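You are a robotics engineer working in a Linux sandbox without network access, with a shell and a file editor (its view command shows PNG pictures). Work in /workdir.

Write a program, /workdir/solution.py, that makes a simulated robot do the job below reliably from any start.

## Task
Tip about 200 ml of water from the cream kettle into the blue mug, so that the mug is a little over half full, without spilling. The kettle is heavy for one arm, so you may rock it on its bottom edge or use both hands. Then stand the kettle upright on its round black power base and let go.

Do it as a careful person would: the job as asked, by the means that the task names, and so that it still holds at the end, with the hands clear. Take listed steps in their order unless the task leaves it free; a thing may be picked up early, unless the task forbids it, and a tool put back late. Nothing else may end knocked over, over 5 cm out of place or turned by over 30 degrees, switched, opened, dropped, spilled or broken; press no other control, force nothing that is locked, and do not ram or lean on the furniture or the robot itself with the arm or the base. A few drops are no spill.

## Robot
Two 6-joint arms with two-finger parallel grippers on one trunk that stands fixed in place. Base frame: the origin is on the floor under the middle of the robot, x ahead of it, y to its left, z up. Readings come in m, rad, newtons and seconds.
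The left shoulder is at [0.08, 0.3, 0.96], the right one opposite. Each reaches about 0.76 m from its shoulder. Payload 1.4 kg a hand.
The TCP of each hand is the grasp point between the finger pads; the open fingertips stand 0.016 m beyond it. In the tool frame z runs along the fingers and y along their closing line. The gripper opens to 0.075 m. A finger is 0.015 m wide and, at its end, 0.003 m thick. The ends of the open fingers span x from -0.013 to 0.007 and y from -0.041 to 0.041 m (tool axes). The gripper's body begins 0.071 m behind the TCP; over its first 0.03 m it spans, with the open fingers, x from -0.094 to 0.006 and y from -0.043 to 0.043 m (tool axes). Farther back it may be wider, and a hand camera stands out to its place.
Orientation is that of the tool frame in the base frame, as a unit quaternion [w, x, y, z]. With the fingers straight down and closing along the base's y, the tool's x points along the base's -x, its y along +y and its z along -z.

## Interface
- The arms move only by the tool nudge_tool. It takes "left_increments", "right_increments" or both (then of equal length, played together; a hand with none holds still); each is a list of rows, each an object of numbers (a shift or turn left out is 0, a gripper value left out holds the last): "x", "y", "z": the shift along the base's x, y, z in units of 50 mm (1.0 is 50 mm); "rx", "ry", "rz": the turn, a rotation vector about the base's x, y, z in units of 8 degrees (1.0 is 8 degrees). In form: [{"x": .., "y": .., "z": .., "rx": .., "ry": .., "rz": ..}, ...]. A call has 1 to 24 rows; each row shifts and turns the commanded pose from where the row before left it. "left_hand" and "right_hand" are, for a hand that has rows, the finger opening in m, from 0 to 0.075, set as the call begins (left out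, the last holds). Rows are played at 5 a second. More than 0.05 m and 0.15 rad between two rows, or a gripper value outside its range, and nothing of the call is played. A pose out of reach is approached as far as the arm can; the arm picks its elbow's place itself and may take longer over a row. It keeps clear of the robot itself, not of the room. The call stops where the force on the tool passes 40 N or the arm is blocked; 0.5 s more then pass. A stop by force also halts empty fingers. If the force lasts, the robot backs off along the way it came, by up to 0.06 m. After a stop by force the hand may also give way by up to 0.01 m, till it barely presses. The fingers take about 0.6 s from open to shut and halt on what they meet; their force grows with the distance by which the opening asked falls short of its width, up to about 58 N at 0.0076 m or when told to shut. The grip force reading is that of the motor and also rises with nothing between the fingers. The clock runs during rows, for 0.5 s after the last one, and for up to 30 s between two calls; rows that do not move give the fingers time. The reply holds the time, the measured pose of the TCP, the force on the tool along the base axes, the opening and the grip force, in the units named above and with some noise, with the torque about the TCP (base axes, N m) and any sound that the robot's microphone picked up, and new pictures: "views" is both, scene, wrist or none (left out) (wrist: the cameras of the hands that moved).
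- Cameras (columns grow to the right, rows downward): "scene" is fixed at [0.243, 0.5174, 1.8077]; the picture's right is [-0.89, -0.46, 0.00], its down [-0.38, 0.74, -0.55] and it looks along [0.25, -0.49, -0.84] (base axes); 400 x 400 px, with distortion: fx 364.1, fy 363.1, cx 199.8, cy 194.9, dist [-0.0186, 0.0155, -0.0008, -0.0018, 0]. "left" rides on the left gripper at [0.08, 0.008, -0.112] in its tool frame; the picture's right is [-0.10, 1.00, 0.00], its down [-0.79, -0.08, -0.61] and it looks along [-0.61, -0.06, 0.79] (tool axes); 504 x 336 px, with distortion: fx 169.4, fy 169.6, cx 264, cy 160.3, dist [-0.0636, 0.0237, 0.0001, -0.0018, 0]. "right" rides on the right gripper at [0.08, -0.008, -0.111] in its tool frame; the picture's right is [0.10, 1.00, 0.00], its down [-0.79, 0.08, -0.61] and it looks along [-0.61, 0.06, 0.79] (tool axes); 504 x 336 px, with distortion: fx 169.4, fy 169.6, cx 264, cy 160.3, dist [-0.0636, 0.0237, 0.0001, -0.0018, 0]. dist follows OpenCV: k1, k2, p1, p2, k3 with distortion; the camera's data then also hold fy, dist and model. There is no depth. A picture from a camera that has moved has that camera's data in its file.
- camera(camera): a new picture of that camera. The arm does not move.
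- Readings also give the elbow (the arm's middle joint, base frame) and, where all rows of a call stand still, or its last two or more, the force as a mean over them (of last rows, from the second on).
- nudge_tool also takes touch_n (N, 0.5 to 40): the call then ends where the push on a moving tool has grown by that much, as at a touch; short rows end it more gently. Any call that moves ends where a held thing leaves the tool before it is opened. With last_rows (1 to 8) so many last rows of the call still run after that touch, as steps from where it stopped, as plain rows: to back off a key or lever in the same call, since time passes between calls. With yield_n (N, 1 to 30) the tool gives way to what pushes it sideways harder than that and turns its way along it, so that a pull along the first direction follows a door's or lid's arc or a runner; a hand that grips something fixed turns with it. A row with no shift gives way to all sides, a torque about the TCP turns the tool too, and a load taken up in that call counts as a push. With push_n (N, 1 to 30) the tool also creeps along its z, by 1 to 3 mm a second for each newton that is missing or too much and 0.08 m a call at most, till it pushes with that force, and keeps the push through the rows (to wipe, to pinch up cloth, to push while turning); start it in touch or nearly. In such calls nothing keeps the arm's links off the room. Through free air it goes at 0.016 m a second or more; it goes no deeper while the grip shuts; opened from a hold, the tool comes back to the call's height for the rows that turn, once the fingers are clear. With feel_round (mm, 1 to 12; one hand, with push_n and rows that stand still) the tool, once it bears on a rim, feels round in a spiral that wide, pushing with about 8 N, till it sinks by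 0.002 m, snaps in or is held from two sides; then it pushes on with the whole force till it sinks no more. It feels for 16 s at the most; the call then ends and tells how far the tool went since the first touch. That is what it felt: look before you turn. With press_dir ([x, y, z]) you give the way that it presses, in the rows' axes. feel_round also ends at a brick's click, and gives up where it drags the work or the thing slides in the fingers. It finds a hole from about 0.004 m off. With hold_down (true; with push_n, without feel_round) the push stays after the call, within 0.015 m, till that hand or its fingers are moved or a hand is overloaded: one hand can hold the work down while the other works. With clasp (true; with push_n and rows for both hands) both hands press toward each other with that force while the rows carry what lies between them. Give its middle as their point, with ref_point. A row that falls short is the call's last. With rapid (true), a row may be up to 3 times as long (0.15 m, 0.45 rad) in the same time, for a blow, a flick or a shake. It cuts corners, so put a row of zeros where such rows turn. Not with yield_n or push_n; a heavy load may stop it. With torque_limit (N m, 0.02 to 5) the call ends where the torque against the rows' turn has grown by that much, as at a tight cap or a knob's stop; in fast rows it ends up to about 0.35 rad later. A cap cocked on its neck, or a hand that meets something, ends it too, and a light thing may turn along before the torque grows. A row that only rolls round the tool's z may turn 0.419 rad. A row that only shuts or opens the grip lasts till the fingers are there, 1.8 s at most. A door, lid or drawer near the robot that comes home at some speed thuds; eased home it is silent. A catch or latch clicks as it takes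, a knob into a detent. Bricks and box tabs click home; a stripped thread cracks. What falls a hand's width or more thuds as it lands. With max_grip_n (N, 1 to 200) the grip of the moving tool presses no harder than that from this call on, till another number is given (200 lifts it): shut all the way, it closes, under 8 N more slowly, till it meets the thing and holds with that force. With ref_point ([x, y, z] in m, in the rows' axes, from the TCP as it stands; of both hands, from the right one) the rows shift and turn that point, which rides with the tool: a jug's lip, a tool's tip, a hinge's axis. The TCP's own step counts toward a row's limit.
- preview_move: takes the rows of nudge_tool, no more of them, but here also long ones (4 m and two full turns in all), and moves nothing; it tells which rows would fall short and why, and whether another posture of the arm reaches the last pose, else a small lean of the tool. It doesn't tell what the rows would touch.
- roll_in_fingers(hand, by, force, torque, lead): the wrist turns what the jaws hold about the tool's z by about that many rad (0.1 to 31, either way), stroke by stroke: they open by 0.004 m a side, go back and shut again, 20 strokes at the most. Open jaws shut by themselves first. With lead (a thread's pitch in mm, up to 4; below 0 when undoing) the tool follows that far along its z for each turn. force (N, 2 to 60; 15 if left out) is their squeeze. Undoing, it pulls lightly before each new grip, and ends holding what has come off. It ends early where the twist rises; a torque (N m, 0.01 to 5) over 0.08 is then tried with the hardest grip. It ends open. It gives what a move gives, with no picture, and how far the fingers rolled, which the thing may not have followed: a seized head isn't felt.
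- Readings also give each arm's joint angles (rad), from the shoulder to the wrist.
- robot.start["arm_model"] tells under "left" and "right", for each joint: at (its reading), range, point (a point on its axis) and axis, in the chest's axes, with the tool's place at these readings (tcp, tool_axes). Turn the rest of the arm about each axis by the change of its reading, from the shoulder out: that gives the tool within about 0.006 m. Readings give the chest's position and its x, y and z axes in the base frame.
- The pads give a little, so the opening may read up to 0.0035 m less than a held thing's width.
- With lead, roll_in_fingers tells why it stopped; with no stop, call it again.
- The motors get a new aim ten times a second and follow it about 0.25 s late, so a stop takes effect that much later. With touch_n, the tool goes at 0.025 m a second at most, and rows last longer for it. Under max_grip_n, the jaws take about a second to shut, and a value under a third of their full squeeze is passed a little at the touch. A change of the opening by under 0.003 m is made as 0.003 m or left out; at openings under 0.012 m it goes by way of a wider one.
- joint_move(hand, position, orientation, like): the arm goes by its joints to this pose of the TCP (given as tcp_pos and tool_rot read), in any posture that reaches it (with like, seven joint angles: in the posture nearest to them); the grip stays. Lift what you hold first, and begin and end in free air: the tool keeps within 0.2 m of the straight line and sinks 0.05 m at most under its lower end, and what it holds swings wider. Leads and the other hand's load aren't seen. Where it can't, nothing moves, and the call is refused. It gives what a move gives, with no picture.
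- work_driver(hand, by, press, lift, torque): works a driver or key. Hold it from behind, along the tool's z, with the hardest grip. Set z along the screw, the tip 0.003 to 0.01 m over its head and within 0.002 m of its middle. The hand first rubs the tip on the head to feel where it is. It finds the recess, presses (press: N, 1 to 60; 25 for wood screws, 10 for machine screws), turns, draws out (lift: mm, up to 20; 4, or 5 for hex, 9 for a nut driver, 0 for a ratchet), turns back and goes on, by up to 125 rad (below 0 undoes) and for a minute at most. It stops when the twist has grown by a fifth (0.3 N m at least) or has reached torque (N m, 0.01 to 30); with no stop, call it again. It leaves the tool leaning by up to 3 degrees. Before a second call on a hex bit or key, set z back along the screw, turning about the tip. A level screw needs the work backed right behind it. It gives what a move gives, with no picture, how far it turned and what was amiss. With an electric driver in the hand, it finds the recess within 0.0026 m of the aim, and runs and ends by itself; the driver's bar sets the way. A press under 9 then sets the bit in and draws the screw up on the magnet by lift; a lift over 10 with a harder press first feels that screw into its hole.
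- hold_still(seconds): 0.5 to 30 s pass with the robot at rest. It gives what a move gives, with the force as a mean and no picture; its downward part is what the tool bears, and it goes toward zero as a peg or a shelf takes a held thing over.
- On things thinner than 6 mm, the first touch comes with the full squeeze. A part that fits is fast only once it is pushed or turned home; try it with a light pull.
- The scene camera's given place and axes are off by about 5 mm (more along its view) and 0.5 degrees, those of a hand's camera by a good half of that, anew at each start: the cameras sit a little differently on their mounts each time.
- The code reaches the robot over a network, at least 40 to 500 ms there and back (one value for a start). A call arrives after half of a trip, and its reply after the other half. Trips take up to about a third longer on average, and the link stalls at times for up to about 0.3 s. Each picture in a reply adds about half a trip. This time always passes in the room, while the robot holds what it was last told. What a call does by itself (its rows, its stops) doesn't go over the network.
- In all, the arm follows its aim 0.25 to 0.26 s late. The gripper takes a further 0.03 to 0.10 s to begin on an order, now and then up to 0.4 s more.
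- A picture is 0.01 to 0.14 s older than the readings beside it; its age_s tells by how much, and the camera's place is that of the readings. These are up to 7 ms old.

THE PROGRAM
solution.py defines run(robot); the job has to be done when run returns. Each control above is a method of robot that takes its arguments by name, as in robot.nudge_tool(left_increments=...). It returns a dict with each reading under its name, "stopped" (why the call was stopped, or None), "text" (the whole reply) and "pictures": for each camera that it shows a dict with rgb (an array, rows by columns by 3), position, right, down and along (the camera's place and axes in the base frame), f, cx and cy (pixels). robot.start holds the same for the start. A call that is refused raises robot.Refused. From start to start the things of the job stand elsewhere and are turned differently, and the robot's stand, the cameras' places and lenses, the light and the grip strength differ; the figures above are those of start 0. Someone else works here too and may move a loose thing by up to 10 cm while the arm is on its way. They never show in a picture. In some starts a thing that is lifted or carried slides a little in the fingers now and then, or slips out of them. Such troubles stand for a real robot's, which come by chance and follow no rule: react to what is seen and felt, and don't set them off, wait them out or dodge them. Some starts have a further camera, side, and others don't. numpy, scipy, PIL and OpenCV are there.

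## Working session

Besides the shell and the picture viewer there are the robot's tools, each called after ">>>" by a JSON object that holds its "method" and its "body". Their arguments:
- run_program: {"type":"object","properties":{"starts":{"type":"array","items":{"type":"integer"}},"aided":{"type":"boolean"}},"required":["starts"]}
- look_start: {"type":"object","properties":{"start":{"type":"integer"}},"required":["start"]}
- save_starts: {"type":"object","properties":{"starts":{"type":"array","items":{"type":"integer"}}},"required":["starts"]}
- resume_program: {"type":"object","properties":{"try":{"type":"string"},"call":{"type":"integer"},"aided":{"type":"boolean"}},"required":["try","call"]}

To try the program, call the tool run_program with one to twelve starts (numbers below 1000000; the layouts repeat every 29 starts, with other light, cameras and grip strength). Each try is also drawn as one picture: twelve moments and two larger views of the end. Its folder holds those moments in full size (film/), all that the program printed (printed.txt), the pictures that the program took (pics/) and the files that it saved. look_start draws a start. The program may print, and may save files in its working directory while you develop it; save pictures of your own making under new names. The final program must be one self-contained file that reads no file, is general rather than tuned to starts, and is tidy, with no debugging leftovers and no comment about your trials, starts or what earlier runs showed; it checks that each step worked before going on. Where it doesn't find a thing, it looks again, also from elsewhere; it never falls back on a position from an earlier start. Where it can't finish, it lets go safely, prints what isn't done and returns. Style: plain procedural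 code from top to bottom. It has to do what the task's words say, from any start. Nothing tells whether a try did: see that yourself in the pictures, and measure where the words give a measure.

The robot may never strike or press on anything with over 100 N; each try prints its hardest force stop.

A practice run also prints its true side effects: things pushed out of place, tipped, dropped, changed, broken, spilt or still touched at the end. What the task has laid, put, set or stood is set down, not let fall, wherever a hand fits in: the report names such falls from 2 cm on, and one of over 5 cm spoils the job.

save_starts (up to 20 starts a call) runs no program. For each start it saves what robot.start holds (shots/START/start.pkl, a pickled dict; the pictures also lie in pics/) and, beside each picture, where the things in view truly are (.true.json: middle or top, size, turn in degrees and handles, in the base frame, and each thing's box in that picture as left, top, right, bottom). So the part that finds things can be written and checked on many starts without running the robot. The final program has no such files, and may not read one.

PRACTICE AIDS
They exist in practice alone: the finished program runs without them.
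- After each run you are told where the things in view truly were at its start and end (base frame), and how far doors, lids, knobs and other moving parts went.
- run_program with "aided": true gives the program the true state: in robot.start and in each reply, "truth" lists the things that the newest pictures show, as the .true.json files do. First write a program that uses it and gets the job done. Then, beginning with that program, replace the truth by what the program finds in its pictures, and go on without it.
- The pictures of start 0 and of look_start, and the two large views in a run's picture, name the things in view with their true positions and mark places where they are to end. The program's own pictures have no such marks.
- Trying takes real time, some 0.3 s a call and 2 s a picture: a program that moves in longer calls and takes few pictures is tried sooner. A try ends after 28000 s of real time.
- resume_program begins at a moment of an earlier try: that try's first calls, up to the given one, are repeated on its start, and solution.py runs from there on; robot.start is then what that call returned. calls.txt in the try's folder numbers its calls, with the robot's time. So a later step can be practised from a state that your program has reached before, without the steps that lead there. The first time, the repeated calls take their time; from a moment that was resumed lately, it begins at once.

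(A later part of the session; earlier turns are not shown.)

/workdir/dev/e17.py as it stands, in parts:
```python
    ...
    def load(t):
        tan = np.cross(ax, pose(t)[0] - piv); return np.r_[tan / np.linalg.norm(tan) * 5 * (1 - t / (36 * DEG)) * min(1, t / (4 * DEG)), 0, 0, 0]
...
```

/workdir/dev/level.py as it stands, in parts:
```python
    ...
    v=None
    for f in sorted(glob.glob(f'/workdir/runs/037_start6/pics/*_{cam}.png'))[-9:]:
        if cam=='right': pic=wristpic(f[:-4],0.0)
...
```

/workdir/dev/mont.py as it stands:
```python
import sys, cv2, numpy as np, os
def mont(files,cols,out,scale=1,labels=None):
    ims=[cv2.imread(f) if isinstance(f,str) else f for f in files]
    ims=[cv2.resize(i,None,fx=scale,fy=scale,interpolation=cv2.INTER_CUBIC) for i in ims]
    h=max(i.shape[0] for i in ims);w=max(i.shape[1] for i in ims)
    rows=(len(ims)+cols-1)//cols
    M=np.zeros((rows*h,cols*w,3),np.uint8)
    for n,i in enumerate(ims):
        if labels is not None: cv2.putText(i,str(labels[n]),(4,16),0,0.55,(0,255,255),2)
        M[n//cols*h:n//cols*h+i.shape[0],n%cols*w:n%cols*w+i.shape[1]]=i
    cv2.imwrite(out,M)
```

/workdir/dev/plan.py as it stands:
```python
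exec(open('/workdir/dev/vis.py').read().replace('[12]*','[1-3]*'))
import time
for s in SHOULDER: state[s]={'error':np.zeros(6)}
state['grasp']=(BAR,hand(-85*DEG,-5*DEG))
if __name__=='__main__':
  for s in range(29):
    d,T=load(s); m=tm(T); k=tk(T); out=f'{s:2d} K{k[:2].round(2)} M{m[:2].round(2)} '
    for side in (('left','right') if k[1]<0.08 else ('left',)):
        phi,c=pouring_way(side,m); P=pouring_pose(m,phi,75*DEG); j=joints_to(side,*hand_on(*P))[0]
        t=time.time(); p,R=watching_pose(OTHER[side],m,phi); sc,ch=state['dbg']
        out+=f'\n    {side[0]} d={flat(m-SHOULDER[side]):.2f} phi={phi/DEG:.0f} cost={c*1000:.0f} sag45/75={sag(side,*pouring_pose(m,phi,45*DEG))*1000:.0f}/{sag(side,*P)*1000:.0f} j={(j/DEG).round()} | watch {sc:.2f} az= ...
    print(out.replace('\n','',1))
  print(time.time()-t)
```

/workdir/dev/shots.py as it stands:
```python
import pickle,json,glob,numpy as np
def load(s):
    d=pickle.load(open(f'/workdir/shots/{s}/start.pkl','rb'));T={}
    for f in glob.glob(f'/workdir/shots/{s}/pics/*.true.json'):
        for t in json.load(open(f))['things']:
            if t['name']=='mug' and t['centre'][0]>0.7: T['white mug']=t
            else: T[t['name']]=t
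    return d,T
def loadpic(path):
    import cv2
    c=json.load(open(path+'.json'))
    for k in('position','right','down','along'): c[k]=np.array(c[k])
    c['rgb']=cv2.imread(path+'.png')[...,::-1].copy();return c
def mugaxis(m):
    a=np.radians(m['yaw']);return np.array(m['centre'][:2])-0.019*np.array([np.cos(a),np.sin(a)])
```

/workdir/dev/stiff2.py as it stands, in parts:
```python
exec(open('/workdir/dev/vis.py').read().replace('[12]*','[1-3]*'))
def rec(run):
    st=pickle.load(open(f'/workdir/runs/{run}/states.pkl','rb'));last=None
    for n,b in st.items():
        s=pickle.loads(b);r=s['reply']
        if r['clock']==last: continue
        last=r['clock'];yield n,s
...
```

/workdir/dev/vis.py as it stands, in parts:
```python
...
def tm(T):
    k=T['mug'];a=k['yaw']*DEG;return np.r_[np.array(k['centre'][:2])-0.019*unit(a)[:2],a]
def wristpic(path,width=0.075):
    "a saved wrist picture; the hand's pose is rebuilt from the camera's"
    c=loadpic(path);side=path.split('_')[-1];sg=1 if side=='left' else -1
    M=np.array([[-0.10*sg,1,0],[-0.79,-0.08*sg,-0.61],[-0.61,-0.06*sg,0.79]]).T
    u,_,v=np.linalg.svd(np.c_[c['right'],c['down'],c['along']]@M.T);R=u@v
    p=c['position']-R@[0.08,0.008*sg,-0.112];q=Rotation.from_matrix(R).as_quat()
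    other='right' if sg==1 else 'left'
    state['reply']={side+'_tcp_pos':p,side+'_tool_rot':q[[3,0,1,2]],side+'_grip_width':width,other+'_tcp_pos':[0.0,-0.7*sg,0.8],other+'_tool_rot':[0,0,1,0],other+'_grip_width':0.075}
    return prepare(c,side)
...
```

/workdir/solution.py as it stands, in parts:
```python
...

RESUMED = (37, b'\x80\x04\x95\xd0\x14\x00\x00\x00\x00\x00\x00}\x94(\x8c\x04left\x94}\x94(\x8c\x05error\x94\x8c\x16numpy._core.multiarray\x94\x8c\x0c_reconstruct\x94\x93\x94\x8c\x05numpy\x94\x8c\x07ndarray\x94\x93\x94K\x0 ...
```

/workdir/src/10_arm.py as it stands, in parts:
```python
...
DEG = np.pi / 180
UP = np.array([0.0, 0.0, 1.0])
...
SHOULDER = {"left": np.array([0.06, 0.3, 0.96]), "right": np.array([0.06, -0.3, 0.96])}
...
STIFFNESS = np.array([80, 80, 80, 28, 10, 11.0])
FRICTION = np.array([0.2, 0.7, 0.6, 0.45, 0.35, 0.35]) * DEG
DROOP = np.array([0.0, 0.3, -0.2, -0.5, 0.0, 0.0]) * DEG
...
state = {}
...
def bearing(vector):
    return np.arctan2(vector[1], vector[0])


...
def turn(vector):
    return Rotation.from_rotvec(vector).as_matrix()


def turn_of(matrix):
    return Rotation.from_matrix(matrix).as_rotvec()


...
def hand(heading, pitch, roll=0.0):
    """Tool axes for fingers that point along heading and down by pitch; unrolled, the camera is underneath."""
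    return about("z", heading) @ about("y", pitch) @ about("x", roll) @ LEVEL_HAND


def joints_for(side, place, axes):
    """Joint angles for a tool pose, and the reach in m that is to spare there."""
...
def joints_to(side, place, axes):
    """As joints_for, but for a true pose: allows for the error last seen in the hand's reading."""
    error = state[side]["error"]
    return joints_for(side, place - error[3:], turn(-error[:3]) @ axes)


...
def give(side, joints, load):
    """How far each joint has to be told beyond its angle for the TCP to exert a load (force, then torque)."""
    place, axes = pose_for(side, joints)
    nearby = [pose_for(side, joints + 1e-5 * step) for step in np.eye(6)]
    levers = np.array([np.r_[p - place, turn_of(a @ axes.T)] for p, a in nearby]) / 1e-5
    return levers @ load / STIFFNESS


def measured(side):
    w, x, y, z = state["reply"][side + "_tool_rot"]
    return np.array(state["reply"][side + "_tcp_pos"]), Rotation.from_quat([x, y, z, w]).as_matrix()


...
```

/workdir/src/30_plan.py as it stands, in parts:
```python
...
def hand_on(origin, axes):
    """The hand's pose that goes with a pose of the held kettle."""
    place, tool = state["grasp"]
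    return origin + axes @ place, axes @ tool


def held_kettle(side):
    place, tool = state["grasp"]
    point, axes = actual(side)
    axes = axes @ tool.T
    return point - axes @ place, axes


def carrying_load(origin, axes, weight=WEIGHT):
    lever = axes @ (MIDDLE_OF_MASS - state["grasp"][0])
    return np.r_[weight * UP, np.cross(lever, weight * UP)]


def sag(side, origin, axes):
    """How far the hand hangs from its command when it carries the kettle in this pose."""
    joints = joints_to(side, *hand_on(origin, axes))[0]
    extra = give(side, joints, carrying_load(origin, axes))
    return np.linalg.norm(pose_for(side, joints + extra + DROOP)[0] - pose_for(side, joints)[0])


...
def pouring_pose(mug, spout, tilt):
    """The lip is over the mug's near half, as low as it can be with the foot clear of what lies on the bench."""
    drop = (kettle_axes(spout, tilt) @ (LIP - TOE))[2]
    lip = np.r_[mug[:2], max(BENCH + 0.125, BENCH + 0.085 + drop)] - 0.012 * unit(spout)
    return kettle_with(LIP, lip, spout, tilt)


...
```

```bash
cd /workdir; cat > dev/stiff3.py <<'E'
exec(open('/workdir/dev/vis.py').read().replace('[12]*','[1-3]*'))
side=os.environ.get('SIDE','left')
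for run in sys.argv[1:]:
    S_=pickle.load(open(f'/workdir/runs/{run}/states.pkl','rb'))
    last=None;prev=None
    for n,b in S_.items():
        s=pickle.loads(b);state.update(s);r=s['reply']
        if r['clock']==last: continue
        last=r['clock'];p,R=measured(side);tp,tR=s[side]['told']
        mv='' if prev is None else f"step {((tp-prev[0])*1000).round()} {(turn_of(tR@prev[1].T)/DEG).round()}"
        extra=[l for l in r['text'].split('\n') if not any(l.startswith(k) for k in ('clock','left_','right_','chest','left joints','right joints'))]
        print(run[:3],n,'lag',((tp-p)*1000).round(),(turn_of(tR@R.T)/DEG).round(1),mv,'F',np.round(r[side+'_force']),'w',r[side+'_grip_width'],extra);prev=(tp,tR)
E
python dev/stiff3.py 031_start6 036_start6 030_start7| cut -c1-250
```

```text
031 1 lag [0. 0. 0.] [0. 0. 0.]  F [-1. -0. -0.] w 0.0752 []
031 2 lag [ 0. -0.  2.] [-0.  -0.4  0. ] step [ 3. -0. 99.] [-0. -1.  0.] F [-5. -0. -2.] w 0.0752 []
031 3 lag [ 0. -0.  0.] [-0.2 -0.6  0.2] step [-40.  -1. 138.] [ -1. -40.   0.] F [ 3. -0.  3.] w 0.0752 []
031 4 lag [ 0. -0.  0.] [-0.2 -0.6  0.2] step [0. 0. 0.] [0. 0. 0.] F [2. 0. 2.] w 0.0752 []
031 5 lag [ 0. -0.  1.] [-0.2 -0.6  0.2] step [0. 0. 0.] [0. 0. 0.] F [1. 1. 3.] w 0.0752 []
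031 6 lag [ 3. -4. -1.] [-0.1 -0.2 -0.6] step [ 233. -167.   12.] [ -2. -25. -14.] F [2. 0. 2.] w 0.06 []
031 8 lag [ 1. -3. -7.] [-0.2  0.2  0. ] step [ 78.  -2. -19.] [ -8. -21.  13.] F [-6.  4. -0.] w 0.06 []
031 9 lag [ 3.  0. -8.] [ 0.2  0.9 -0.2] step [80.  1. -7.] [-0. -0. -0.] F [-15.   4.  -4.] w 0.06 []
031 10 lag [-2.  2. -7.] [ 0.3  1.3 -0.2] step [ -3.   1. -15.] [-0. -1. -0.] F [15. -5.  4.] w 0.06 []
031 11 lag [ -2.   0. -15.] [ 1.4  2.6 -0.1] step [-0.  0.  0.] [0. 0. 0.] F [ 6. -2.  2.] w 0.0224 []
031 12 lag [  2.   0. -24.] [ 1.3  2.6 -0.2] step [ 6.  0. -9.] [ 0.  1. -0.] F [ 0. -1.  2.] w 0.0224 []
031 13 lag [ -7.   7. -34.] [3.6 7.1 1.5] step [-44.  12.  -6.] [1. 1. 1.] F [12. -4.  2.] w 0.0224 []
031 14 lag [ -6.   4. -19.] [2.6 4.9 0.8] step [ 1. -3. 15.] [-1. -2. -1.] F [ 7. -3.  0.] w 0.0224 []
031 15 lag [  6.  18. -29.] [2.1 3.4 1.9] step [10. -1. -8.] [  2.  -2. -27.] F [-4. -5.  1.] w 0.0224 []
031 16 lag [  7.  20. -30.] [2.3 3.5 1.9] step [0. 0. 0.] [0. 0. 0.] F [ 0. -1.  1.] w 0.0604 ["left hand out of reach, approached as far as the arm can: row 1 (row 1: the arm can't take that pose from this posture; short by 0.0 m and 0.07 rad)", 'he
031 17 lag [-3.  1.  4.] [2.3 3.4 1.8] step [-22.  10.  41.] [0. 0. 0.] F [ 8. -2. -0.] w 0.0604 []
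031 18 lag [-3.  1.  6.] [2.1 2.7 1.6] step [-105.   57.   18.] [-0. -1.  0.] F [8. 0. 2.] w 0.0604 []
031 19 lag [ 2. -2. -3.] [2.4 4.  1.9] step [ -33. -169. -113.] [ 6. 15.  5.] F [-3.  2.  0.] w 0.0604 []
031 21 lag [ 1. -2. -3.] [1.7 3.5 1.9] step [ 76. -35. -18.] [ -9. -24.   1.] F [-7.  5.  3.] w 0.0504 []
031 22 lag [ 3. -0. -7.] [1.9 4.3 1.9] step [ 50. -19.   0.] [ 0.  1. -0.] F [-9.  5.  2.] w 0.0504 []
031 23 lag [ 2. -3. -7.] [4.3 3.4 1.4] step [-0.  0. -0.] [0. 0. 0.] F [-5.  4.  1.] w 0.022 []
031 24 lag [ 4.  2. -8.] [ 1.   4.6 -2. ] step [ 84. 159. 102.] [-49.  20.  -4.] F [-10.   1.   0.] w 0.022 []
031 26 lag [-326.   10.  170.] [  1.8 -23.9 -32.1] step [-332.   15.  183.] [  4. -16. -29.] F [-10.   1.  -3.] w 0.022 ['stops so far: 1, the hardest at 40 N', 'stopped in row 9 (left hand): the force on the tool passed its limit at 40 N (the readin
031 28 lag [-44.   0. 168.] [ -1.1 -35.4  -0.7] step [0. 0. 0.] [0. 0. 0.] F [  1.  -0. -11.] w 0.022 ['stops so far: 2, the hardest at 40 N', 'stopped in row 10 (left hand): the arm was blocked; the commanded pose is now the measured one']
036 24 lag [ 2. -3. -7.] [4.3 3.4 1.4]  F [-5.  4.  1.] w 0.022 []
036 25 lag [ 4. 19. 33.] [-1.5  0.9  2.3] step [33. 77. 95.] [-24.   2.   0.] F [-1. -4. -4.] w 0.022 []
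036 27 lag [-30.   8.  61.] [  0.1 -16.5   0.2] step [-552.   65.  179.] [ -9.   8. -51.] F [  2.  -4. -10.] w 0.022 []
036 28 lag [-25.   6.  60.] [  0.3 -16.5   0.1] step [0. 0. 0.] [0. 0. 0.] F [  0.  -2. -11.] w 0.022 []
036 30 lag [-25.   6.  61.] [  0.2 -16.6  -0. ] step [0. 0. 0.] [0. 0. 0.] F [  1.  -1. -11.] w 0.022 []
036 32 lag [-20.   3.  66.] [  0.3 -14.9  -1.6] step [ 29.   2. -53.] [-3. 12. -2.] F [ -3.  -0. -20.] w 0.022 []
036 35 lag [-16.   1.  56.] [  0.6 -11.1  -2.2] step [21.  4. -6.] [-2. 10. -2.] F [ -1.  -3. -19.] w 0.022 []
030 1 lag [0. 0. 0.] [0. 0. 0.]  F [-1.  0. -0.] w 0.075 []
030 2 lag [ 2. -1.  5.] [ 0.  -0.7 -0.2] step [ 3.  0. 95.] [ 0. -1.  0.] F [-1. -0. -3.] w 0.075 []
030 3 lag [ 0. -1.  1.] [-0.3 -0.6  0.2] step [-37.  -4. 138.] [ -1. -40.  -0.] F [ 0.  1. -1.] w 0.075 []
030 4 lag [ 0. -1.  1.] [-0.2 -0.5  0.1] step [0. 0. 0.] [0. 0. 0.] F [-0. -0.  0.] w 0.075 []
030 5 lag [ 0. -1.  1.] [-0.2 -0.5  0.2] step [0. 0. 0.] [0. 0. 0.] F [-1.  0. -0.] w 0.075 []
030 6 lag [ 2. -3.  1.] [ 0.1 -0.8 -0.2] step [ 315. -115.   10.] [ -4. -45. -10.] F [-12.   2.  -4.] w 0.0601 []
030 7 lag [ 2. -2. -7.] [ 0.1  0.5 -0.1] step [ 86. -16. -23.] [0. 1. 0.] F [-6.  0. -2.] w 0.0601 []
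030 8 lag [-0. -1.  7.] [-0.  -0.9  0. ] step [ -3.   1. -22.] [-0. -1.  0.] F [ 7. -1.  2.] w 0.0601 []
030 9 lag [-1. -4.  4.] [ 0.1 -0.1 -0.7] step [0. 0. 0.] [-0.  0.  0.] F [3. 1. 1.] w 0.0229 []
030 10 lag [-0. -3.  3.] [ 0.  -0.1 -0.6] step [ 1.  1. -0.] [-0. -0.  0.] F [ 2. -0. -0.] w 0.0229 []
030 11 lag [ -5.   1. -16.] [ 1.4  3.7 -0.5] step [-45.  10. -16.] [0. 2. 0.] F [11. -2.  2.] w 0.0229 []
030 12 lag [-3. -0. -1.] [ 1.   1.5 -0.6] step [ 2. -1. 16.] [-0. -2. -0.] F [ 7. -2. -0.] w 0.0229 []
030 13 lag [-2. -1.  5.] [ 0.7  0.1 -0.6] step [0. 0. 0.] [-0.  0.  0.] F [ 7. -1.  1.] w 0.0399 []
030 14 lag [ 3. -0. -5.] [ 0.  -0.2 -0.1] step [25. -2. -6.] [  0.   1. -32.] F [-12.  -1.  -2.] w 0.0399 []
030 15 lag [ 2.  0. -5.] [0.  0.5 0. ] step [0. 0. 0.] [0. 0. 0.] F [ 2. -0.  1.] w 0.0 []
030 16 lag [ 2.  1. -6.] [0.  0.5 0. ] step [ 0.  1. -0.] [-0. -0.  0.] F [ 6. -0.  3.] w 0.0 []
030 17 lag [ 1. -3. -7.] [ 0.1  0.5 -0.4] step [ -4. -20.  -0.] [-0.  0. 64.] F [-6.  2. -2.] w 0.0 []
030 18 lag [ 1. -3. -6.] [ 0.2  0.5 -0.3] step [-0.  0.  0.] [ 0.  0. -0.] F [ 1. -0.  2.] w 0.0399 []
030 19 lag [ 1. -1. -8.] [-0.1  0.9 -0.5] step [27. 13. -1.] [ -2.  -9. -64.] F [ 1. -0.  2.] w 0.0399 []
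030 20 lag [ -1.  -3. -10.] [-0.2  1.3 -1.2] step [0. 0. 0.] [0. 0. 0.] F [7. 0. 4.] w 0.0227 []
030 21 lag [  0.  -1. -10.] [ 0.1  1.5 -1.3] step [ 2.  4. -0.] [-0.  0.  0.] F [ 0. -0.  2.] w 0.0227 []
030 22 lag [ -1.  -4. -11.] [-0.9  0.5  1. ] step [ -3. -19.  -0.] [ 1. -0. 64.] F [2. 0. 3.] w 0.0227 []
030 23 lag [ 0. -3. -8.] [-0.2  0.6  0.1] step [-0.  0.  0.] [ 0.  0. -0.] F [ 5. -1.  2.] w 0.0397 []
030 24 lag [ 2.  1. -6.] [ 0.3  0.3 -0.3] step [-7.  9.  1.] [  1.   8. -58.] F [-2.  0.  1.] w 0.0397 []
030 25 lag [  1.  -2. -11.] [-0.1  1.2 -0.4] step [-0.  0.  0.] [ 0.  0. -0.] F [ 2. -0.  3.] w 0.0227 []
030 26 lag [  1.   0. -11.] [-0.1  1.2 -0.6] step [ 2.  3. -0.] [-0. -0.  0.] F [-5. -1.  0.] w 0.0227 []
030 27 lag [-2. -2. 17.] [-1.6 -2.9  1.4] step [  5. -13.  -1.] [-0.  0. 50.] F [ 1.  2. -1.] w 0.0227 []
030 28 lag [-1. -2. -7.] [-0.1  0.5  0.3] step [-0.  0.  0.] [0. 0. 0.] F [-6.  2. -1.] w 0.0596 []
030 29 lag [-4. -0. 20.] [-0.8 -1.5  0.2] step [-22.  -4.  45.] [-0. -0. -0.] F [ 8. -2. -2.] w 0.0596 []
030 30 lag [-3.  0.  9.] [-0.6 -0.4  0.1] step [-97. -23.  13.] [-0. -1. -0.] F [ 7. -3.  1.] w 0.0596 []
030 31 lag [-3. -2.  2.] [ 0.1  0.4 -0.5] step [-98. 253. -16.] [  0.   7. -14.] F [7. 1. 3.] w 0.0596 []
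030 32 lag [ 2. -4. -5.] [ 0.2  0.6 -0.7] step [ 163.  -48. -140.] [  2.  10. -27.] F [-2.  1.  1.] w 0.0596 []
030 34 lag [ 3. -0. -2.] [-0.1 -0.3  0.1] step [ 67. -32.  -4.] [-16. -26.   0.] F [-11.  -1.   2.] w 0.0498 []
030 35 lag [ 0. -1. 39.] [ 0.7 -4.7  0.1] step [ 38. -25.   8.] [0. 0. 0.] F [ 4.  1. -2.] w 0.0498 []
030 36 lag [ -1.  -8. -33.] [-2.6  6.7 -2. ] step [-0.  0.  0.] [0. 0. 0.] F [6. 1. 0.] w 0.0258 []
030 37 lag [ -6. -11.  18.] [ 0.9 -2.7 -1.2] step [ -61. -140.  135.] [ 45. -24.   1.] F [ 8.  0. -0.] w 0.0248 []
030 38 lag [-2. -4. 36.] [-1.7 -5.7  0.2] step [ -54. -138.  -11.] [ 43. -19.   8.] F [-4.  4. -2.] w 0.0248 []
030 39 lag [-2. -4. 36.] [-1.7 -5.8  0.1] step [0. 0. 0.] [0. 0. 0.] F [-3.  1. -3.] w 0.0246 []
```

```bash
cd /workdir; python - <<'E'
import pickle,glob,re,collections
C=collections.Counter()
for f in sorted(glob.glob('runs/*/states.pkl')):
    last=None
    for n,b in pickle.load(open(f,'rb')).items():
        r=pickle.loads(b)['reply']
        if r['clock']==last: continue
        last=r['clock']
        extra=[l for l in r['text'].split('\n') if not any(l.startswith(k) for k in ('clock','left_','right_','chest','left joints','right joints','stops so far'))]
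        for l in extra:
            key=re.sub(r'[-\d.]+','#',l)[:90]
            C[key]+=1
            if C[key]<=2: print(f[5:8],n,l[:420])
        if f[5:8]=='031' and n==16: print('>>',extra,[k for k in r])
print(C)
E
```

```text
024 48 stopped in row 6 (left hand): the arm was blocked; the commanded pose is now the measured one
025 49 stopped in row 3 (left hand): the arm was blocked; the commanded pose is now the measured one
030 23 stopped in row 2 (left hand): the force on the tool passed its limit at 40 N (the readings are from after the stop); the commanded pose is now the measured one
030 13 heard: click
030 13 left hand out of reach, approached as far as the arm can: row 1 (row 1: the arm can't take that pose from this posture; short by 0.0 m and 0.122 rad)
030 18 left hand out of reach, approached as far as the arm can: row 1 (row 1: the arm can't take that pose from this posture; short by 0.0 m and 0.105 rad)
030 29 stopped in row 4 (left hand): the force on the tool passed its limit at 40 N (the readings are from after the stop); the commanded pose is now the measured one
030 13 heard: click
030 45 left hand out of reach, approached as far as the arm can: row 13 (row 13: joint 4, 6 at its end (1 is at the shoulder); short by 0.023 m and 0.122 rad)
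030 45 stopped in row 14 (left hand): the arm was blocked (hand on something outside); the commanded pose is now the measured one
030 47 left hand out of reach, approached as far as the arm can: row 19 (row 19: joint 4, 6 at its end (1 is at the shoulder); short by 0.006 m and 0.052 rad)
030 50 left hand out of reach, approached as far as the arm can: row 5 (row 5: joint 4 at its end (1 is at the shoulder); short by 0.005 m and 0.052 rad)
030 51 left hand out of reach, approached as far as the arm can: row 2 (row 2: joint 4 at its end (1 is at the shoulder); short by 0.012 m and 0.035 rad)
030 49 stopped in row 6 (left hand): the arm was blocked (hand on something outside); the commanded pose is now the measured one
>> ["left hand out of reach, approached as far as the arm can: row 1 (row 1: the arm can't take that pose from this posture; short by 0.0 m and 0.07 rad)", 'heard: click'] ['stopped', 'text', 'clock', 'left_tcp_pos', 'left_tool_rot', 'left_force', 'left_mean force', 'left_moment', 'left_grip_width', 'left_gripper_force', 'left_joint angles', 'left_elbow', 'left hand out of reach, approached as far as the arm can', 'right_tcp_pos', 'right_tool_rot', 'right_force', 'right_mean force', 'right_moment', 'right_grip_width', 'right_gripper_force', 'right_joint angles', 'right_elbow', "left joints allow a turn about the tool's z of", 'chest position', 'chest axes', 'heard', 'truth']
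Counter({'stopped in row # (left hand): the arm was blocked; the commanded pose is now the measured ': 20, 'left hand out of reach, approached as far as the arm can: row # (row #: joint # at its end': 5, 'stopped in row # (left hand): the force on the tool passed its limit at # N (the readings ': 4, 'heard: click': 4, "left hand out of reach, approached as far as the arm can: row # (row #: the arm can't take": 4, 'left hand out of reach, approached as far as the arm can: row # (row #: joint #, # at its ': 3, 'stopped in row # (left hand): the arm was blocked (hand on something outside); the command': 2})
```

```bash
cd /workdir; cat > dev/stiff4.py <<'E'
exec(open('/workdir/dev/vis.py').read().replace('[12]*','[1-3]*'))
side='left'
def recs(run):
    last=None
    for n,b in pickle.load(open(f'/workdir/runs/{run}/states.pkl','rb')).items():
        s=pickle.loads(b)
        if s['reply']['clock']==last: continue
        last=s['reply']['clock'];state.update(s);yield n,s
Q=[]
for n,s in recs('031_start6'):
    if n in (16,17,18,19,21,22): Q.append(turn_of(s[side]['told'][1].T@measured(side)[1]))
print(np.array(Q)/DEG);Q=turn(np.mean(Q,0))
for run,ev in (('033_start6',1),('036_start6',1),('037_start6',5)):
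  for i,(n,s) in enumerate(recs(run)):
    if n<26 or i%ev: continue
    r=s['reply'];tp,tR=s[side]['told'];jm=joints_for(side,*measured(side))[0];jt=joints_for(side,tp,tR@Q)[0]
    K=held_kettle(side);g=give(side,jm,carrying_load(*K))
    tq=-give(side,jm,np.r_[r[side+'_force'],r[side+'_moment']])*STIFFNESS
    print(run[:3],n,'j',(jm/DEG).round(0),'defl',((jt-jm)/DEG).round(1),'model',(g/DEG).round(1),'tqm',(g*STIFFNESS).round(1),'tqread',tq.round(1))
E
python dev/stiff4.py
```

```text
[[ 2.1178 -4.0533 -0.3914]
 [ 1.9437 -3.9644 -0.3962]
 [ 1.7202 -3.3679 -0.5988]
 [ 2.3127 -4.4606 -0.1145]
 [ 1.9559 -3.8391 -0.5771]
 [ 2.0461 -4.6085 -0.4149]]
033 27 j [ -7.  -4. 121. -67. -67. -69.] defl [  0.   -4.6  -3.1 -13.8   6.2   2.4] model [-0.  -4.  -4.2 -4.6  8.7  3.2] tqm [-0.  -5.6 -5.8 -2.2  1.5  0.6] tqread [-0.7 -6.5 -5.1 -2.4  0.2  0.5]
033 29 j [ -7.  -4. 121. -67. -67. -69.] defl [  0.   -4.5  -3.2 -13.7   6.1   2.5] model [-0.  -4.  -4.2 -4.6  8.6  3.2] tqm [-0.  -5.6 -5.8 -2.2  1.5  0.6] tqread [-0.6 -6.4 -4.9 -2.4  0.2  0.5]
033 31 j [ -7.  -5. 121. -61. -68. -74.] defl [  0.1  -4.5  -4.  -11.    6.4   1.3] model [-0.  -3.7 -3.9 -4.   7.9  1.2] tqm [-0.  -5.2 -5.5 -1.9  1.4  0.2] tqread [-1.8 -6.8 -5.1 -2.1  0.1 -0.1]
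033 33 j [ -6.  -6. 121. -55. -68. -78.] defl [-0.  -4.6 -4.  -8.7  5.7 -0.3] model [-0.  -3.5 -3.7 -3.3  7.  -0.8] tqm [-0.  -4.8 -5.2 -1.6  1.2 -0.2] tqread [-0.2 -5.7 -6.2 -1.8  1.2 -0.3]
033 35 j [ -6.  -7. 121. -47. -68. -82.] defl [ 0.  -4.1 -4.1 -7.5  5.  -2.4] model [-0.  -3.2 -3.5 -2.7  5.8 -2.9] tqm [-0.  -4.4 -4.9 -1.3  1.  -0.5] tqread [ 1.3 -4.3 -6.4 -1.6  2.  -0.4]
036 27 j [-10. -58. 135.  -0. -52. -64.] defl [  0.4  -3.3  -3.2 -12.5   1.4  -1. ] model [ 0.  -1.7 -4.  -4.8  2.7 -1.1] tqm [ 0.  -2.4 -5.6 -2.4  0.5 -0.2] tqread [ 0.  -2.5 -4.4 -1.8 -0.  -0. ]
036 28 j [ -9. -59. 135.   0. -52. -64.] defl [  0.   -2.1  -3.3 -13.2   1.7  -0.5] model [-0.  -1.6 -4.  -4.8  2.8 -1.1] tqm [-0.  -2.3 -5.6 -2.3  0.5 -0.2] tqread [ 0.  -2.1 -4.6 -2.   0.3 -0. ]
036 30 j [ -9. -59. 135.   1. -52. -64.] defl [  0.1  -2.1  -3.2 -13.6   1.5  -0.8] model [-0.  -1.6 -4.  -4.8  2.8 -1.1] tqm [-0.  -2.3 -5.6 -2.4  0.5 -0.2] tqread [-0.1 -2.2 -4.6 -1.9  0.2 -0. ]
036 32 j [ -4. -59. 149. -11. -55. -73.] defl [ -0.   -1.3  -4.7 -12.9   1.4  -3.2] model [-0.  -1.5 -3.9 -3.8  2.5 -3.4] tqm [-0.  -2.1 -5.4 -1.8  0.4 -0.6] tqread [ 0.4 -2.7 -7.5 -2.9  0.9 -0.5]
036 35 j [ -1. -54. 149. -16. -58. -80.] defl [-0.3 -1.5 -4.4 -9.6  1.6 -4. ] model [-0.  -1.4 -3.6 -3.   2.7 -4.8] tqm [-0.  -2.  -5.1 -1.5  0.5 -0.9] tqread [ 0.5 -2.8 -6.9 -2.2  0.7 -0.8]
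037 38 j [ -1. -54. 149. -16. -58. -80.] defl [-0.3 -1.5 -4.4 -9.6  1.6 -4. ] model [-0.  -1.4 -3.6 -3.   2.7 -4.8] tqm [-0.  -2.  -5.1 -1.5  0.5 -0.9] tqread [ 0.5 -2.8 -6.9 -2.2  0.7 -0.8]
037 47 j [  6. -58. 146. -14. -65. -85.] defl [-0.  -1.  -2.8 -8.9  2.9 -4.3] model [ 0.  -1.  -3.3 -2.3  3.9 -4.9] tqm [ 0.  -1.4 -4.7 -1.1  0.7 -0.9] tqread [ 0.5 -1.4 -3.9 -1.2  0.5 -0.5]
037 54 j [  6. -55. 147. -15. -66. -88.] defl [ 0.1 -0.9 -2.8 -8.5  2.2 -5.3] model [-0.  -1.  -3.3 -2.   3.6 -5.6] tqm [-0.  -1.4 -4.6 -1.   0.6 -1.1] tqread [ 0.7 -1.1 -3.9 -1.1  0.7 -0.5]
037 60 j [  7. -54. 147. -16. -66. -88.] defl [ 0.  -1.1 -2.8 -8.   2.6 -5.5] model [-0.  -1.  -3.2 -1.9  3.5 -5.7] tqm [-0.  -1.4 -4.5 -0.9  0.6 -1.1] tqread [ 0.2 -1.2 -3.  -0.7  0.3 -0.6]
037 67 j [  7. -53. 147. -18. -67. -90.] defl [ 0.1 -1.1 -2.9 -6.6  2.3 -5.5] model [ 0.  -1.  -3.2 -1.8  3.5 -6. ] tqm [ 0.  -1.4 -4.5 -0.9  0.6 -1.2] tqread [ 0.5 -1.2 -4.  -1.   0.6 -0.7]
037 74 j [  7. -51. 147. -19. -67. -91.] defl [ 0.1 -1.1 -3.  -6.2  2.2 -5.8] model [-0.  -1.  -3.2 -1.6  3.3 -6.4] tqm [-0.  -1.4 -4.4 -0.8  0.6 -1.2] tqread [ 0.6 -1.3 -4.5 -1.   0.8 -0.9]
037 80 j [  8. -50. 147. -19. -68. -92.] defl [-0.1 -1.2 -2.8 -5.9  2.5 -5.6] model [-0.  -1.  -3.1 -1.5  3.3 -6.6] tqm [-0.  -1.4 -4.4 -0.7  0.6 -1.3] tqread [ 0.5 -1.4 -4.1 -0.9  0.6 -0.8]
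037 87 j [  8. -49. 147. -20. -68. -93.] defl [ 0.1 -1.1 -2.9 -5.5  2.  -6.1] model [ 0.  -1.  -3.1 -1.4  3.  -6.9] tqm [ 0.  -1.4 -4.3 -0.7  0.5 -1.3] tqread [ 0.7 -1.1 -3.7 -0.8  0.6 -0.8]
037 94 j [  8. -52. 147. -20. -67. -91.] defl [-0.6 -1.3 -3.5 -3.9  3.  -4.4] model [ 0.  -1.  -3.2 -1.7  3.9 -6.1] tqm [ 0.  -1.4 -4.4 -0.8  0.7 -1.2] tqread [ 0.  -1.3 -4.  -0.9  0.5 -0.8]
```

```bash
cd /workdir; cat >> dev/stiff4.py <<'E'
from scipy.optimize import least_squares
D=[]
for run in ('033_start6','036_start6','037_start6'):
  for i,(n,s) in enumerate(recs(run)):
    if n<26 or (run[:3]=='037' and (n>50 or i%3)): continue
    tp,tR=s[side]['told'];jm=joints_for(side,*measured(side))[0];jt=joints_for(side,tp,tR@Q)[0];K=held_kettle(side)
    J=np.array([give(side,jm,e)*STIFFNESS for e in np.eye(6)]).T
    D.append((J,K[1],state['grasp'][0],jt-jm,s[side]['way']))
def res(x):
    k=np.array([80,x[0],x[1],x[2],x[3],x[4]]);out=[]
    for J,K,G,d,way in D:
        t=np.arccos(K[2,2]);com=np.array([x[5]+x[7]*np.sin(t),0,x[6]])
        out.append((J@np.r_[14.5*UP,np.cross(K@(com-G),14.5*UP)]/k+DROOP+FRICTION*way-d)/DEG)
    return np.r_[np.ravel(out),(x[2]-x[3])*2,(x[3]-x[4])*2,(x[0]-x[1])*0.3]
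r=least_squares(res,[80,80,10,10,10,0,0.07,0.0]);print(r.x);print(r.fun[:-3].reshape(-1,6).round(1))
E
python dev/stiff4.py | tail -16
```

```text
037 87 j [  8. -49. 147. -20. -68. -93.] defl [ 0.1 -1.1 -2.9 -5.5  2.  -6.1] model [ 0.  -1.  -3.1 -1.4  3.  -6.9] tqm [ 0.  -1.4 -4.3 -0.7  0.5 -1.3] tqread [ 0.7 -1.1 -3.7 -0.8  0.6 -0.8]
037 94 j [  8. -52. 147. -20. -67. -91.] defl [-0.6 -1.3 -3.5 -3.9  3.  -4.4] model [ 0.  -1.  -3.2 -1.7  3.9 -6.1] tqm [ 0.  -1.4 -4.4 -0.8  0.7 -1.2] tqread [ 0.  -1.3 -4.  -0.9  0.5 -0.8]
[81.2998 83.2255 10.8579 11.3384 11.3575  0.0133  0.099  -0.0366]
[[ 0.2  0.2 -0.5  0.6  1.   0.7]
 [ 0.2  0.2 -0.4  0.6  1.   0.7]
 [ 0.1  0.4 -0.7  0.2  0.2  0. ]
 [ 0.2  0.7 -0.5 -0.6 -0.  -0.2]
 [ 0.2  0.5 -0.2 -0.4 -0.3  0.2]
 [-0.2  1.1 -0.4 -0.6  0.5  0.2]
 [ 0.2  0.  -0.3  0.1  0.3 -0.3]
 [ 0.1 -0.  -0.4  0.5  0.5 -0. ]
 [ 0.2  0.7  0.   1.2  0.4  0.5]
 [ 0.5  0.9 -0.1 -0.3  0.3  0.2]
 [ 0.5  0.9 -0.1 -0.3  0.3  0.2]
 [ 0.6  0.  -0.3  0.5  0.1  0.4]
 [ 0.3  0.9 -0.   0.1  0.1  0.1]]
```

```bash
cd /workdir; sed -i 's/^STIFFNESS = .*/STIFFNESS = np.array([80, 80, 80, 10.5, 10.5, 10.5])/' src/10_arm.py; sed -i 's/MIDDLE_OF_MASS, WEIGHT = .*/MIDDLE_OF_MASS, WEIGHT = np.array([-0.004, 0, 0.085]), 14.0/' src/30_plan.py
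cat > dev/plan2.py <<'E'
exec(open('/workdir/dev/plan.py').read().split("if __name__=='__main__'")[0])
for s in (24,19,4,0,6):
    d,T=load(s); m=tm(T)
    for dh,pit,h in ((-85,-5,0.14),(-75,-5,0.14),(-85,-10,0.14),(-85,5,0.14),(-85,-5,0.11),(-85,-5,0.155)):
        state['grasp']=(np.array([-0.1225,0,h]),hand(dh*DEG,pit*DEG)); out=f'{s} {dh} {pit} {h}: '
        for rel in (10,20,30,40,55):
            phi=bearing(np.r_[m[:2],0]-SHOULDER['left'])+rel*DEG
            P=[pouring_pose(m,phi,t*DEG) for t in (45,60,70,82)]
            out+=f'| {rel}: '+'/'.join(f'{sag("left",*x)*1000:.0f}' for x in P)+f' y{joints_to("left",*hand_on(*P[2]))[0][4]/DEG:.0f} '
        print(out)
E
python dev/plan2.py
```

```text
24 -85 -5 0.14: | 10: 59/76/77/78 y-87 | 20: 76/71/71/71 y-77 | 30: 100/90/85/83 y-64 | 40: 129/115/107/100 y-51 | 55: 168/156/146/136 y-29 
24 -75 -5 0.14: | 10: 74/74/75/76 y-77 | 20: 87/80/77/78 y-69 | 30: 113/97/90/84 y-58 | 40: 142/122/111/101 y-45 | 55: 175/160/149/135 y-24 
24 -85 -10 0.14: | 10: 76/62/65/71 y-85 | 20: 82/76/74/75 y-72 | 30: 107/97/92/88 y-59 | 40: 137/124/116/108 y-45 | 55: 174/164/156/145 y-23 
24 -85 5 0.14: | 10: 53/54/56/59 y-80 | 20: 74/74/76/80 y-83 | 30: 88/80/77/74 y-73 | 40: 113/99/92/87 y-60 | 55: 152/137/127/117 y-41 
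24 -85 -5 0.11: | 10: 58/76/76/77 y-87 | 20: 78/72/72/74 y-76 | 30: 105/94/89/85 y-63 | 40: 135/121/113/106 y-49 | 55: 172/162/154/144 y-26 
24 -85 -5 0.155: | 10: 59/75/77/78 y-87 | 20: 75/71/71/70 y-77 | 30: 98/88/84/80 y-65 | 40: 126/112/104/97 y-51 | 55: 166/152/143/132 y-31 
19 -85 -5 0.14: | 10: 54/75/75/76 y-87 | 20: 73/68/68/71 y-77 | 30: 97/86/82/79 y-64 | 40: 126/112/103/96 y-51 | 55: 165/153/143/132 y-29 
19 -75 -5 0.14: | 10: 72/73/74/75 y-77 | 20: 83/77/76/77 y-69 | 30: 110/94/88/83 y-58 | 40: 139/119/108/98 y-45 | 55: 172/157/146/132 y-24 
19 -85 -10 0.14: | 10: 75/59/63/71 y-85 | 20: 79/72/71/72 y-73 | 30: 104/94/88/84 y-60 | 40: 134/120/112/104 y-45 | 55: 171/161/152/141 y-23 
19 -85 5 0.14: | 10: 51/52/55/59 y-80 | 20: 72/73/76/79 y-83 | 30: 85/77/75/74 y-73 | 40: 110/95/89/84 y-61 | 55: 150/134/124/114 y-41 
19 -85 -5 0.11: | 10: 37/73/74/75 y-87 | 20: 74/69/68/71 y-77 | 30: 101/91/85/82 y-63 | 40: 132/118/110/102 y-49 | 55: 169/159/151/140 y-26 
19 -85 -5 0.155: | 10: 57/75/76/77 y-87 | 20: 72/68/68/69 y-77 | 30: 95/85/80/78 y-65 | 40: 123/108/100/94 y-52 | 55: 163/149/139/128 y-31 
4 -85 -5 0.14: | 10: 38/47/59/66 y-86 | 20: 59/55/57/62 y-79 | 30: 84/73/68/66 y-66 | 40: 114/98/89/82 y-52 | 55: 155/141/130/117 y-30 
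4 -75 -5 0.14: | 10: 66/69/70/71 y-78 | 20: 70/66/68/74 y-71 | 30: 97/81/75/74 y-59 | 40: 128/107/95/85 y-46 | 55: 161/146/134/118 y-24 
4 -85 -10 0.14: | 10: 71/51/58/73 y-88 | 20: 65/58/57/59 y-75 | 30: 91/80/74/70 y-61 | 40: 122/107/98/89 y-47 | 55: 160/149/140/127 y-23 
4 -85 5 0.14: | 10: 43/48/53/58 y-78 | 20: 65/70/73/75 y-83 | 30: 72/65/64/66 y-75 | 40: 98/83/76/71 y-62 | 55: 139/122/111/99 y-41 
4 -85 -5 0.11: | 10: 32/42/54/62 y-86 | 20: 60/55/56/60 y-79 | 30: 88/77/72/68 y-65 | 40: 121/106/96/88 y-50 | 55: 159/148/139/127 y-26 
4 -85 -5 0.155: | 10: 38/50/62/68 y-86 | 20: 58/55/57/63 y-80 | 30: 81/71/67/65 y-67 | 40: 111/95/86/79 y-53 | 55: 152/137/126/113 y-31 
0 -85 -5 0.14: | 10: 34/41/51/60 y-85 | 20: 51/48/51/58 y-81 | 30: 76/65/61/58 y-68 | 40: 108/91/82/74 y-53 | 55: 150/135/124/110 y-30 
0 -75 -5 0.14: | 10: 63/65/66/68 y-78 | 20: 62/60/63/70 y-72 | 30: 90/74/68/68 y-61 | 40: 122/100/88/78 y-47 | 55: 156/141/128/111 y-24 
0 -85 -10 0.14: | 10: 59/62/70/73 y-89 | 20: 58/51/50/53 y-77 | 30: 83/72/66/62 y-63 | 40: 116/100/91/81 y-48 | 55: 155/144/133/120 y-23 
0 -85 5 0.14: | 10: 39/47/52/58 y-77 | 20: 61/67/70/70 y-84 | 30: 66/59/59/61 y-76 | 40: 92/76/69/64 y-63 | 55: 134/116/104/91 y-42 
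0 -85 -5 0.11: | 10: 28/37/46/55 y-85 | 20: 53/49/50/56 y-81 | 30: 81/70/64/61 y-66 | 40: 116/99/89/80 y-51 | 55: 154/143/133/120 y-26 
0 -85 -5 0.155: | 10: 36/43/53/62 y-85 | 20: 51/49/52/59 y-81 | 30: 74/63/59/58 y-68 | 40: 104/88/79/71 y-54 | 55: 147/131/119/105 y-32 
6 -85 -5 0.14: | 10: 37/42/46/51 y-69 | 20: 23/29/35/44 y-81 | 30: 29/29/34/42 y-83 | 40: 75/52/43/37 y-66 | 55: 133/117/96/72 y-31 
6 -75 -5 0.14: | 10: 33/39/45/53 y-69 | 20: 29/43/48/53 y-77 | 30: 40/40/44/51 y-73 | 40: 99/63/50/46 y-57 | 55: 124/123/102/74 y-22 
6 -85 -10 0.14: | 10: 37/40/43/47 y-72 | 20: 26/28/31/47 y-84 | 30: 37/29/28/33 y-80 | 40: 86/61/50/41 y-60 | 55: 135/129/110/84 y-22 
6 -85 5 0.14: | 10: 38/46/52/60 y-64 | 20: 27/36/42/49 y-74 | 30: 44/49/51/53 y-83 | 40: 58/41/38/40 y-74 | 55: 119/91/71/53 y-47 
6 -85 -5 0.11: | 10: 36/39/42/46 y-66 | 20: 21/25/30/38 y-79 | 30: 30/29/33/41 y-84 | 40: 93/64/51/42 y-62 | 55: 129/131/115/89 y-20 
6 -85 -5 0.155: | 10: 38/44/48/54 y-71 | 20: 25/31/38/47 y-82 | 30: 28/29/34/42 y-83 | 40: 68/47/40/35 y-67 | 55: 132/108/86/64 y-36 
```

```bash
cd /workdir; for r in 029_start1 030_start1 030_start2 030_start3 030_start7 030_start9 030_start12 031_start6; do echo == $r; cut -c1-190 runs/$r/printed.txt | head -8; done; cat dev/e17.py | head -40
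```

```text
== 029_start1
== 030_start1
The left arm was stopped: stopped in row 2 (left hand): the force on the tool passed its limit at 40 N (the readings are from after the stop); the commanded pose is now the measured one
  fit left rot[0.7 6.9 0.2] sh[6.6 7.9 -26.1] d[0 0 0 2 -2] q=0.83 s=0.79
grip   60 l p=[0.816 0.201 0.972] ypr=[-28 -5 -2] e=[-3 10 -24] r=[1 5 2] w=23.7 K[0.772 0.080] y66 t0 B[0.776 0.077] y-34 M[0.420 -0.128] y21 z0.86 t0
The left arm was stopped: stopped in row 23 (left hand): the arm was blocked; the commanded pose is now the measured one
end    79 l p=[0.705 -0.016 1.090] ypr=[-21 7 90] e=[-0 -0 -0] r=[0 0 -0] w=22.9 K[0.700 -0.017] y-45 t91 B[0.775 0.076] y-33 M[0.420 -0.128] y21 z0.86 t0
== 030_start2
  fit left rot[-0.5 6.7 2.2] sh[16.1 -0.4 -19.2] d[0 0 0 -0 -2] q=0.75 s=0.70
The left arm was stopped: stopped in row 4 (left hand): the force on the tool passed its limit at 40 N (the readings are from after the stop); the commanded pose is now the measured one
grip   60 l p=[0.820 0.211 0.990] ypr=[-27 -9 2] e=[0 1 -6] r=[2 -0 0] w=23.0 K[0.770 0.097] y68 t0 B[0.772 0.092] y-45 M[0.438 -0.116] y45 z0.86 t0
end    79 l p=[0.722 -0.038 1.089] ypr=[-21 4 93] e=[23 53 13] r=[-1 -1 10] w=22.7 K[0.754 -0.009] y-147 t92 B[0.771 0.089] y-45 M[0.438 -0.116] y45 z0.86 t0
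== 030_start3
  fit left rot[0.5 0.4 -0.2] sh[-2.5 -0.2 -2.5] d[0 0 0 0 0] q=0.84 s=0.06
The left arm was stopped: stopped in row 14 (left hand): the arm was blocked (hand on something outside); the commanded pose is now the measured one
grip   106 l p=[0.588 0.075 1.089] ypr=[-47 -23 128] e=[264 -58 111] r=[64 137 -87] w=0.0 K[0.797 0.080] y-82 t0 B[0.794 0.082] y-65 M[0.399 -0.148] y41 z0.86 t0
end    119 l p=[0.597 0.100 1.054] ypr=[-57 -18 94] e=[47 -244 130] r=[75 16 -40] w=0.0 K[0.797 0.080] y-82 t0 B[0.794 0.082] y-65 M[0.399 -0.148] y41 z0.86 t0
== 030_start7
  fit left rot[1.6 -1.5 0.9] sh[-6.3 1.9 8.3] d[0 0 0 3 -3] q=0.85 s=0.79
grip   67 l p=[0.811 0.285 1.026] ypr=[-26 -15 6] e=[2 6 30] r=[3 -7 2] w=25.8 K[0.767 0.166] y72 t0 B[0.771 0.163] y-44 M[0.459 -0.025] y-128 z0.86 t0
end    86 l p=[0.697 0.003 1.082] ypr=[-28 5 97] e=[22 55 5] r=[0 -0 9] w=24.6 K[0.739 0.022] y140 t87 B[0.769 0.161] y-42 M[0.459 -0.025] y-128 z0.86 t0
== 030_start9
  fit left rot[-1.1 2.2 2.3] sh[1.3 7.7 2.9] d[0 0 0 3 0] q=0.60 s=0.53
grip   109 l p=[0.598 0.162 0.871] ypr=[-91 37 25] e=[168 67 -111] r=[38 -37 21] w=0.0 K[0.769 0.083] y-25 t0 B[0.773 0.085] y-43 M[0.511 -0.152] y-30 z0.86 t0
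The left arm was stopped: stopped in row 6 (left hand): the arm was blocked (hand on something outside); the commanded pose is now the measured one
The left arm was stopped: stopped in row 2 (left hand): the force on the tool passed its limit at 40 N (the readings are from after the stop); the commanded pose is now the measured one
end    121 l p=[0.607 0.166 0.854] ypr=[-71 46 56] e=[0 0 0] r=[0 0 0] w=0.0 K[0.769 0.083] y-25 t0 B[0.773 0.085] y-43 M[0.511 -0.152] y-30 z0.86 t0
== 030_start12
  fit left rot[-0.4 1.1 -0.1] sh[-0.3 4.2 -0.7] d[0 0 0 -3 -3] q=0.84 s=0.78
grip   82 l p=[0.821 0.208 0.999] ypr=[-26 -11 2] e=[0 1 3] r=[2 -2 0] w=22.8 K[0.774 0.094] y69 t0 B[0.773 0.089] y-46 M[0.534 -0.135] y-36 z0.86 t0
end    102 l p=[0.723 -0.044 1.084] ypr=[-23 5 93] e=[26 57 10] r=[-0 -0 9] w=22.8 K[0.759 -0.029] y170 t90 B[0.773 0.088] y-47 M[0.534 -0.135] y-36 z0.86 t0
== 031_start6
  fit left rot[4.8 2.9 -0.5] sh[8.3 0.4 0.4] d[0 0 0 0 0] q=0.67 s=0.72
knob   18 l p=[0.762 0.133 1.108] ypr=[-2 2 -2] e=[1 0 20] r=[-2 -3 -0] w=22.4 K[0.760 0.119] y-90 t0 B[0.760 0.118] y-90 M[0.369 0.174] y48 z0.86 t0 lid5.1
drag   22 l p=[0.727 0.138 1.113] ypr=[-3 -1 -3] e=[5 -4 24] r=[-3 -6 -1] w=22.4 K[0.741 0.122] y-91 t6 B[0.757 0.120] y-89 M[0.369 0.174] y48 z0.86 t0 lid4.1
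turn   25 l p=[0.725 0.124 1.114] ypr=[-31 1 0] e=[-3 -17 25] r=[-2 -4 -2] w=22.4 K[0.730 0.102] y-119 t4 B[0.743 0.103] y-107 M[0.369 0.174] y48 z0.86 t0 lid6.9
  fit left rot[4.1 3.0 -0.2] sh[4.7 5.1 -2.2] d[0 0 0 0 1] q=0.65 s=0.66
grip   37 l p=[0.692 -0.008 1.019] ypr=[-24 -10 -2] e=[1 2 2] r=[-4 -3 -1] w=22.0 K[0.744 0.097] y-118 t0 B[0.742 0.102] y-107 M[0.369 0.174] y48 z0.86 t0
G [-0.117 -0.003  0.143]
rocked lag=10 e=[-3 -5 3] r=[-1 -4 1] tilt=49.2 mid=[0.787 0.164 1.028] true=[0.785, 0.169, 1.02] t49 low=0.872 w=22.0 F=[-10 1 0]
def run(robot):
    robot = begin(robot); snap(robot, 'scene')
    c0, a0 = true_kettle(); b = a0 + np.pi / 2; B = about('z', b); A = b > 0.3
    raise_arms(robot); side = 'left'
    aided_turn(robot, side, B @ ([-0.02, 0.03, 0] if A else [-0.052, 0.038, 0]), b + (25 if A else 52) * DEG)
    c, a = true_kettle(); phi = a + np.pi
    move(robot, 'left', np.array([0.55, 0.38, 1.12]), hand(0, 10 * DEG))
    K = np.r_[c[:2], phi, 0, 0]; sp = [0, 0, 0, 0.004, 0.004]
    bar = c + 0.124 * unit(a) + 0.12 * UP; R = hand(phi + 85 * DEG, -10 * DEG)
    move(robot, side, bar - 0.12 * R[:, 2] + 0.01 * UP, hand(phi + 85 * DEG, 20 * DEG)); look_by_hand(robot, side, standing_kettle, K, sp)
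    move(robot, side, bar - 0.05 * R[:, 2], R, opening=0.05)
    move(robot, side, bar + 0.004 * R[:, 2], R, step=0.01)
    set_fingers(robot, side, 0.0); say(side, 'grip')
    p0, R0 = actual(side); piv = c + 0.08 * unit(phi); ax = unit(phi + np.pi / 2)
    def pose(t): Q = turn(ax * t); return piv + Q @ (p0 - piv), Q @ R0
    def load(t):
        tan = np.cross(ax, pose(t)[0] - piv); return np.r_[tan / np.linalg.norm(tan) * 5 * (1 - t / (36 * DEG)) * min(1, t / (4 * DEG)), 0, 0, 0]
    t = 0
    for t1 in (46, 92):
        T = np.arange(t + 2, t1 + 0.1, 2.0) * DEG; t = t1
        follow(robot, side, [pose(x) for x in T], loads=[load(x) for x in T])
    state['reply'] = robot.hold_still(seconds=8); snap(robot, 'scene'); say(side, 'end')cut: runs/029_start1/printed.txt: No such file or directory
```

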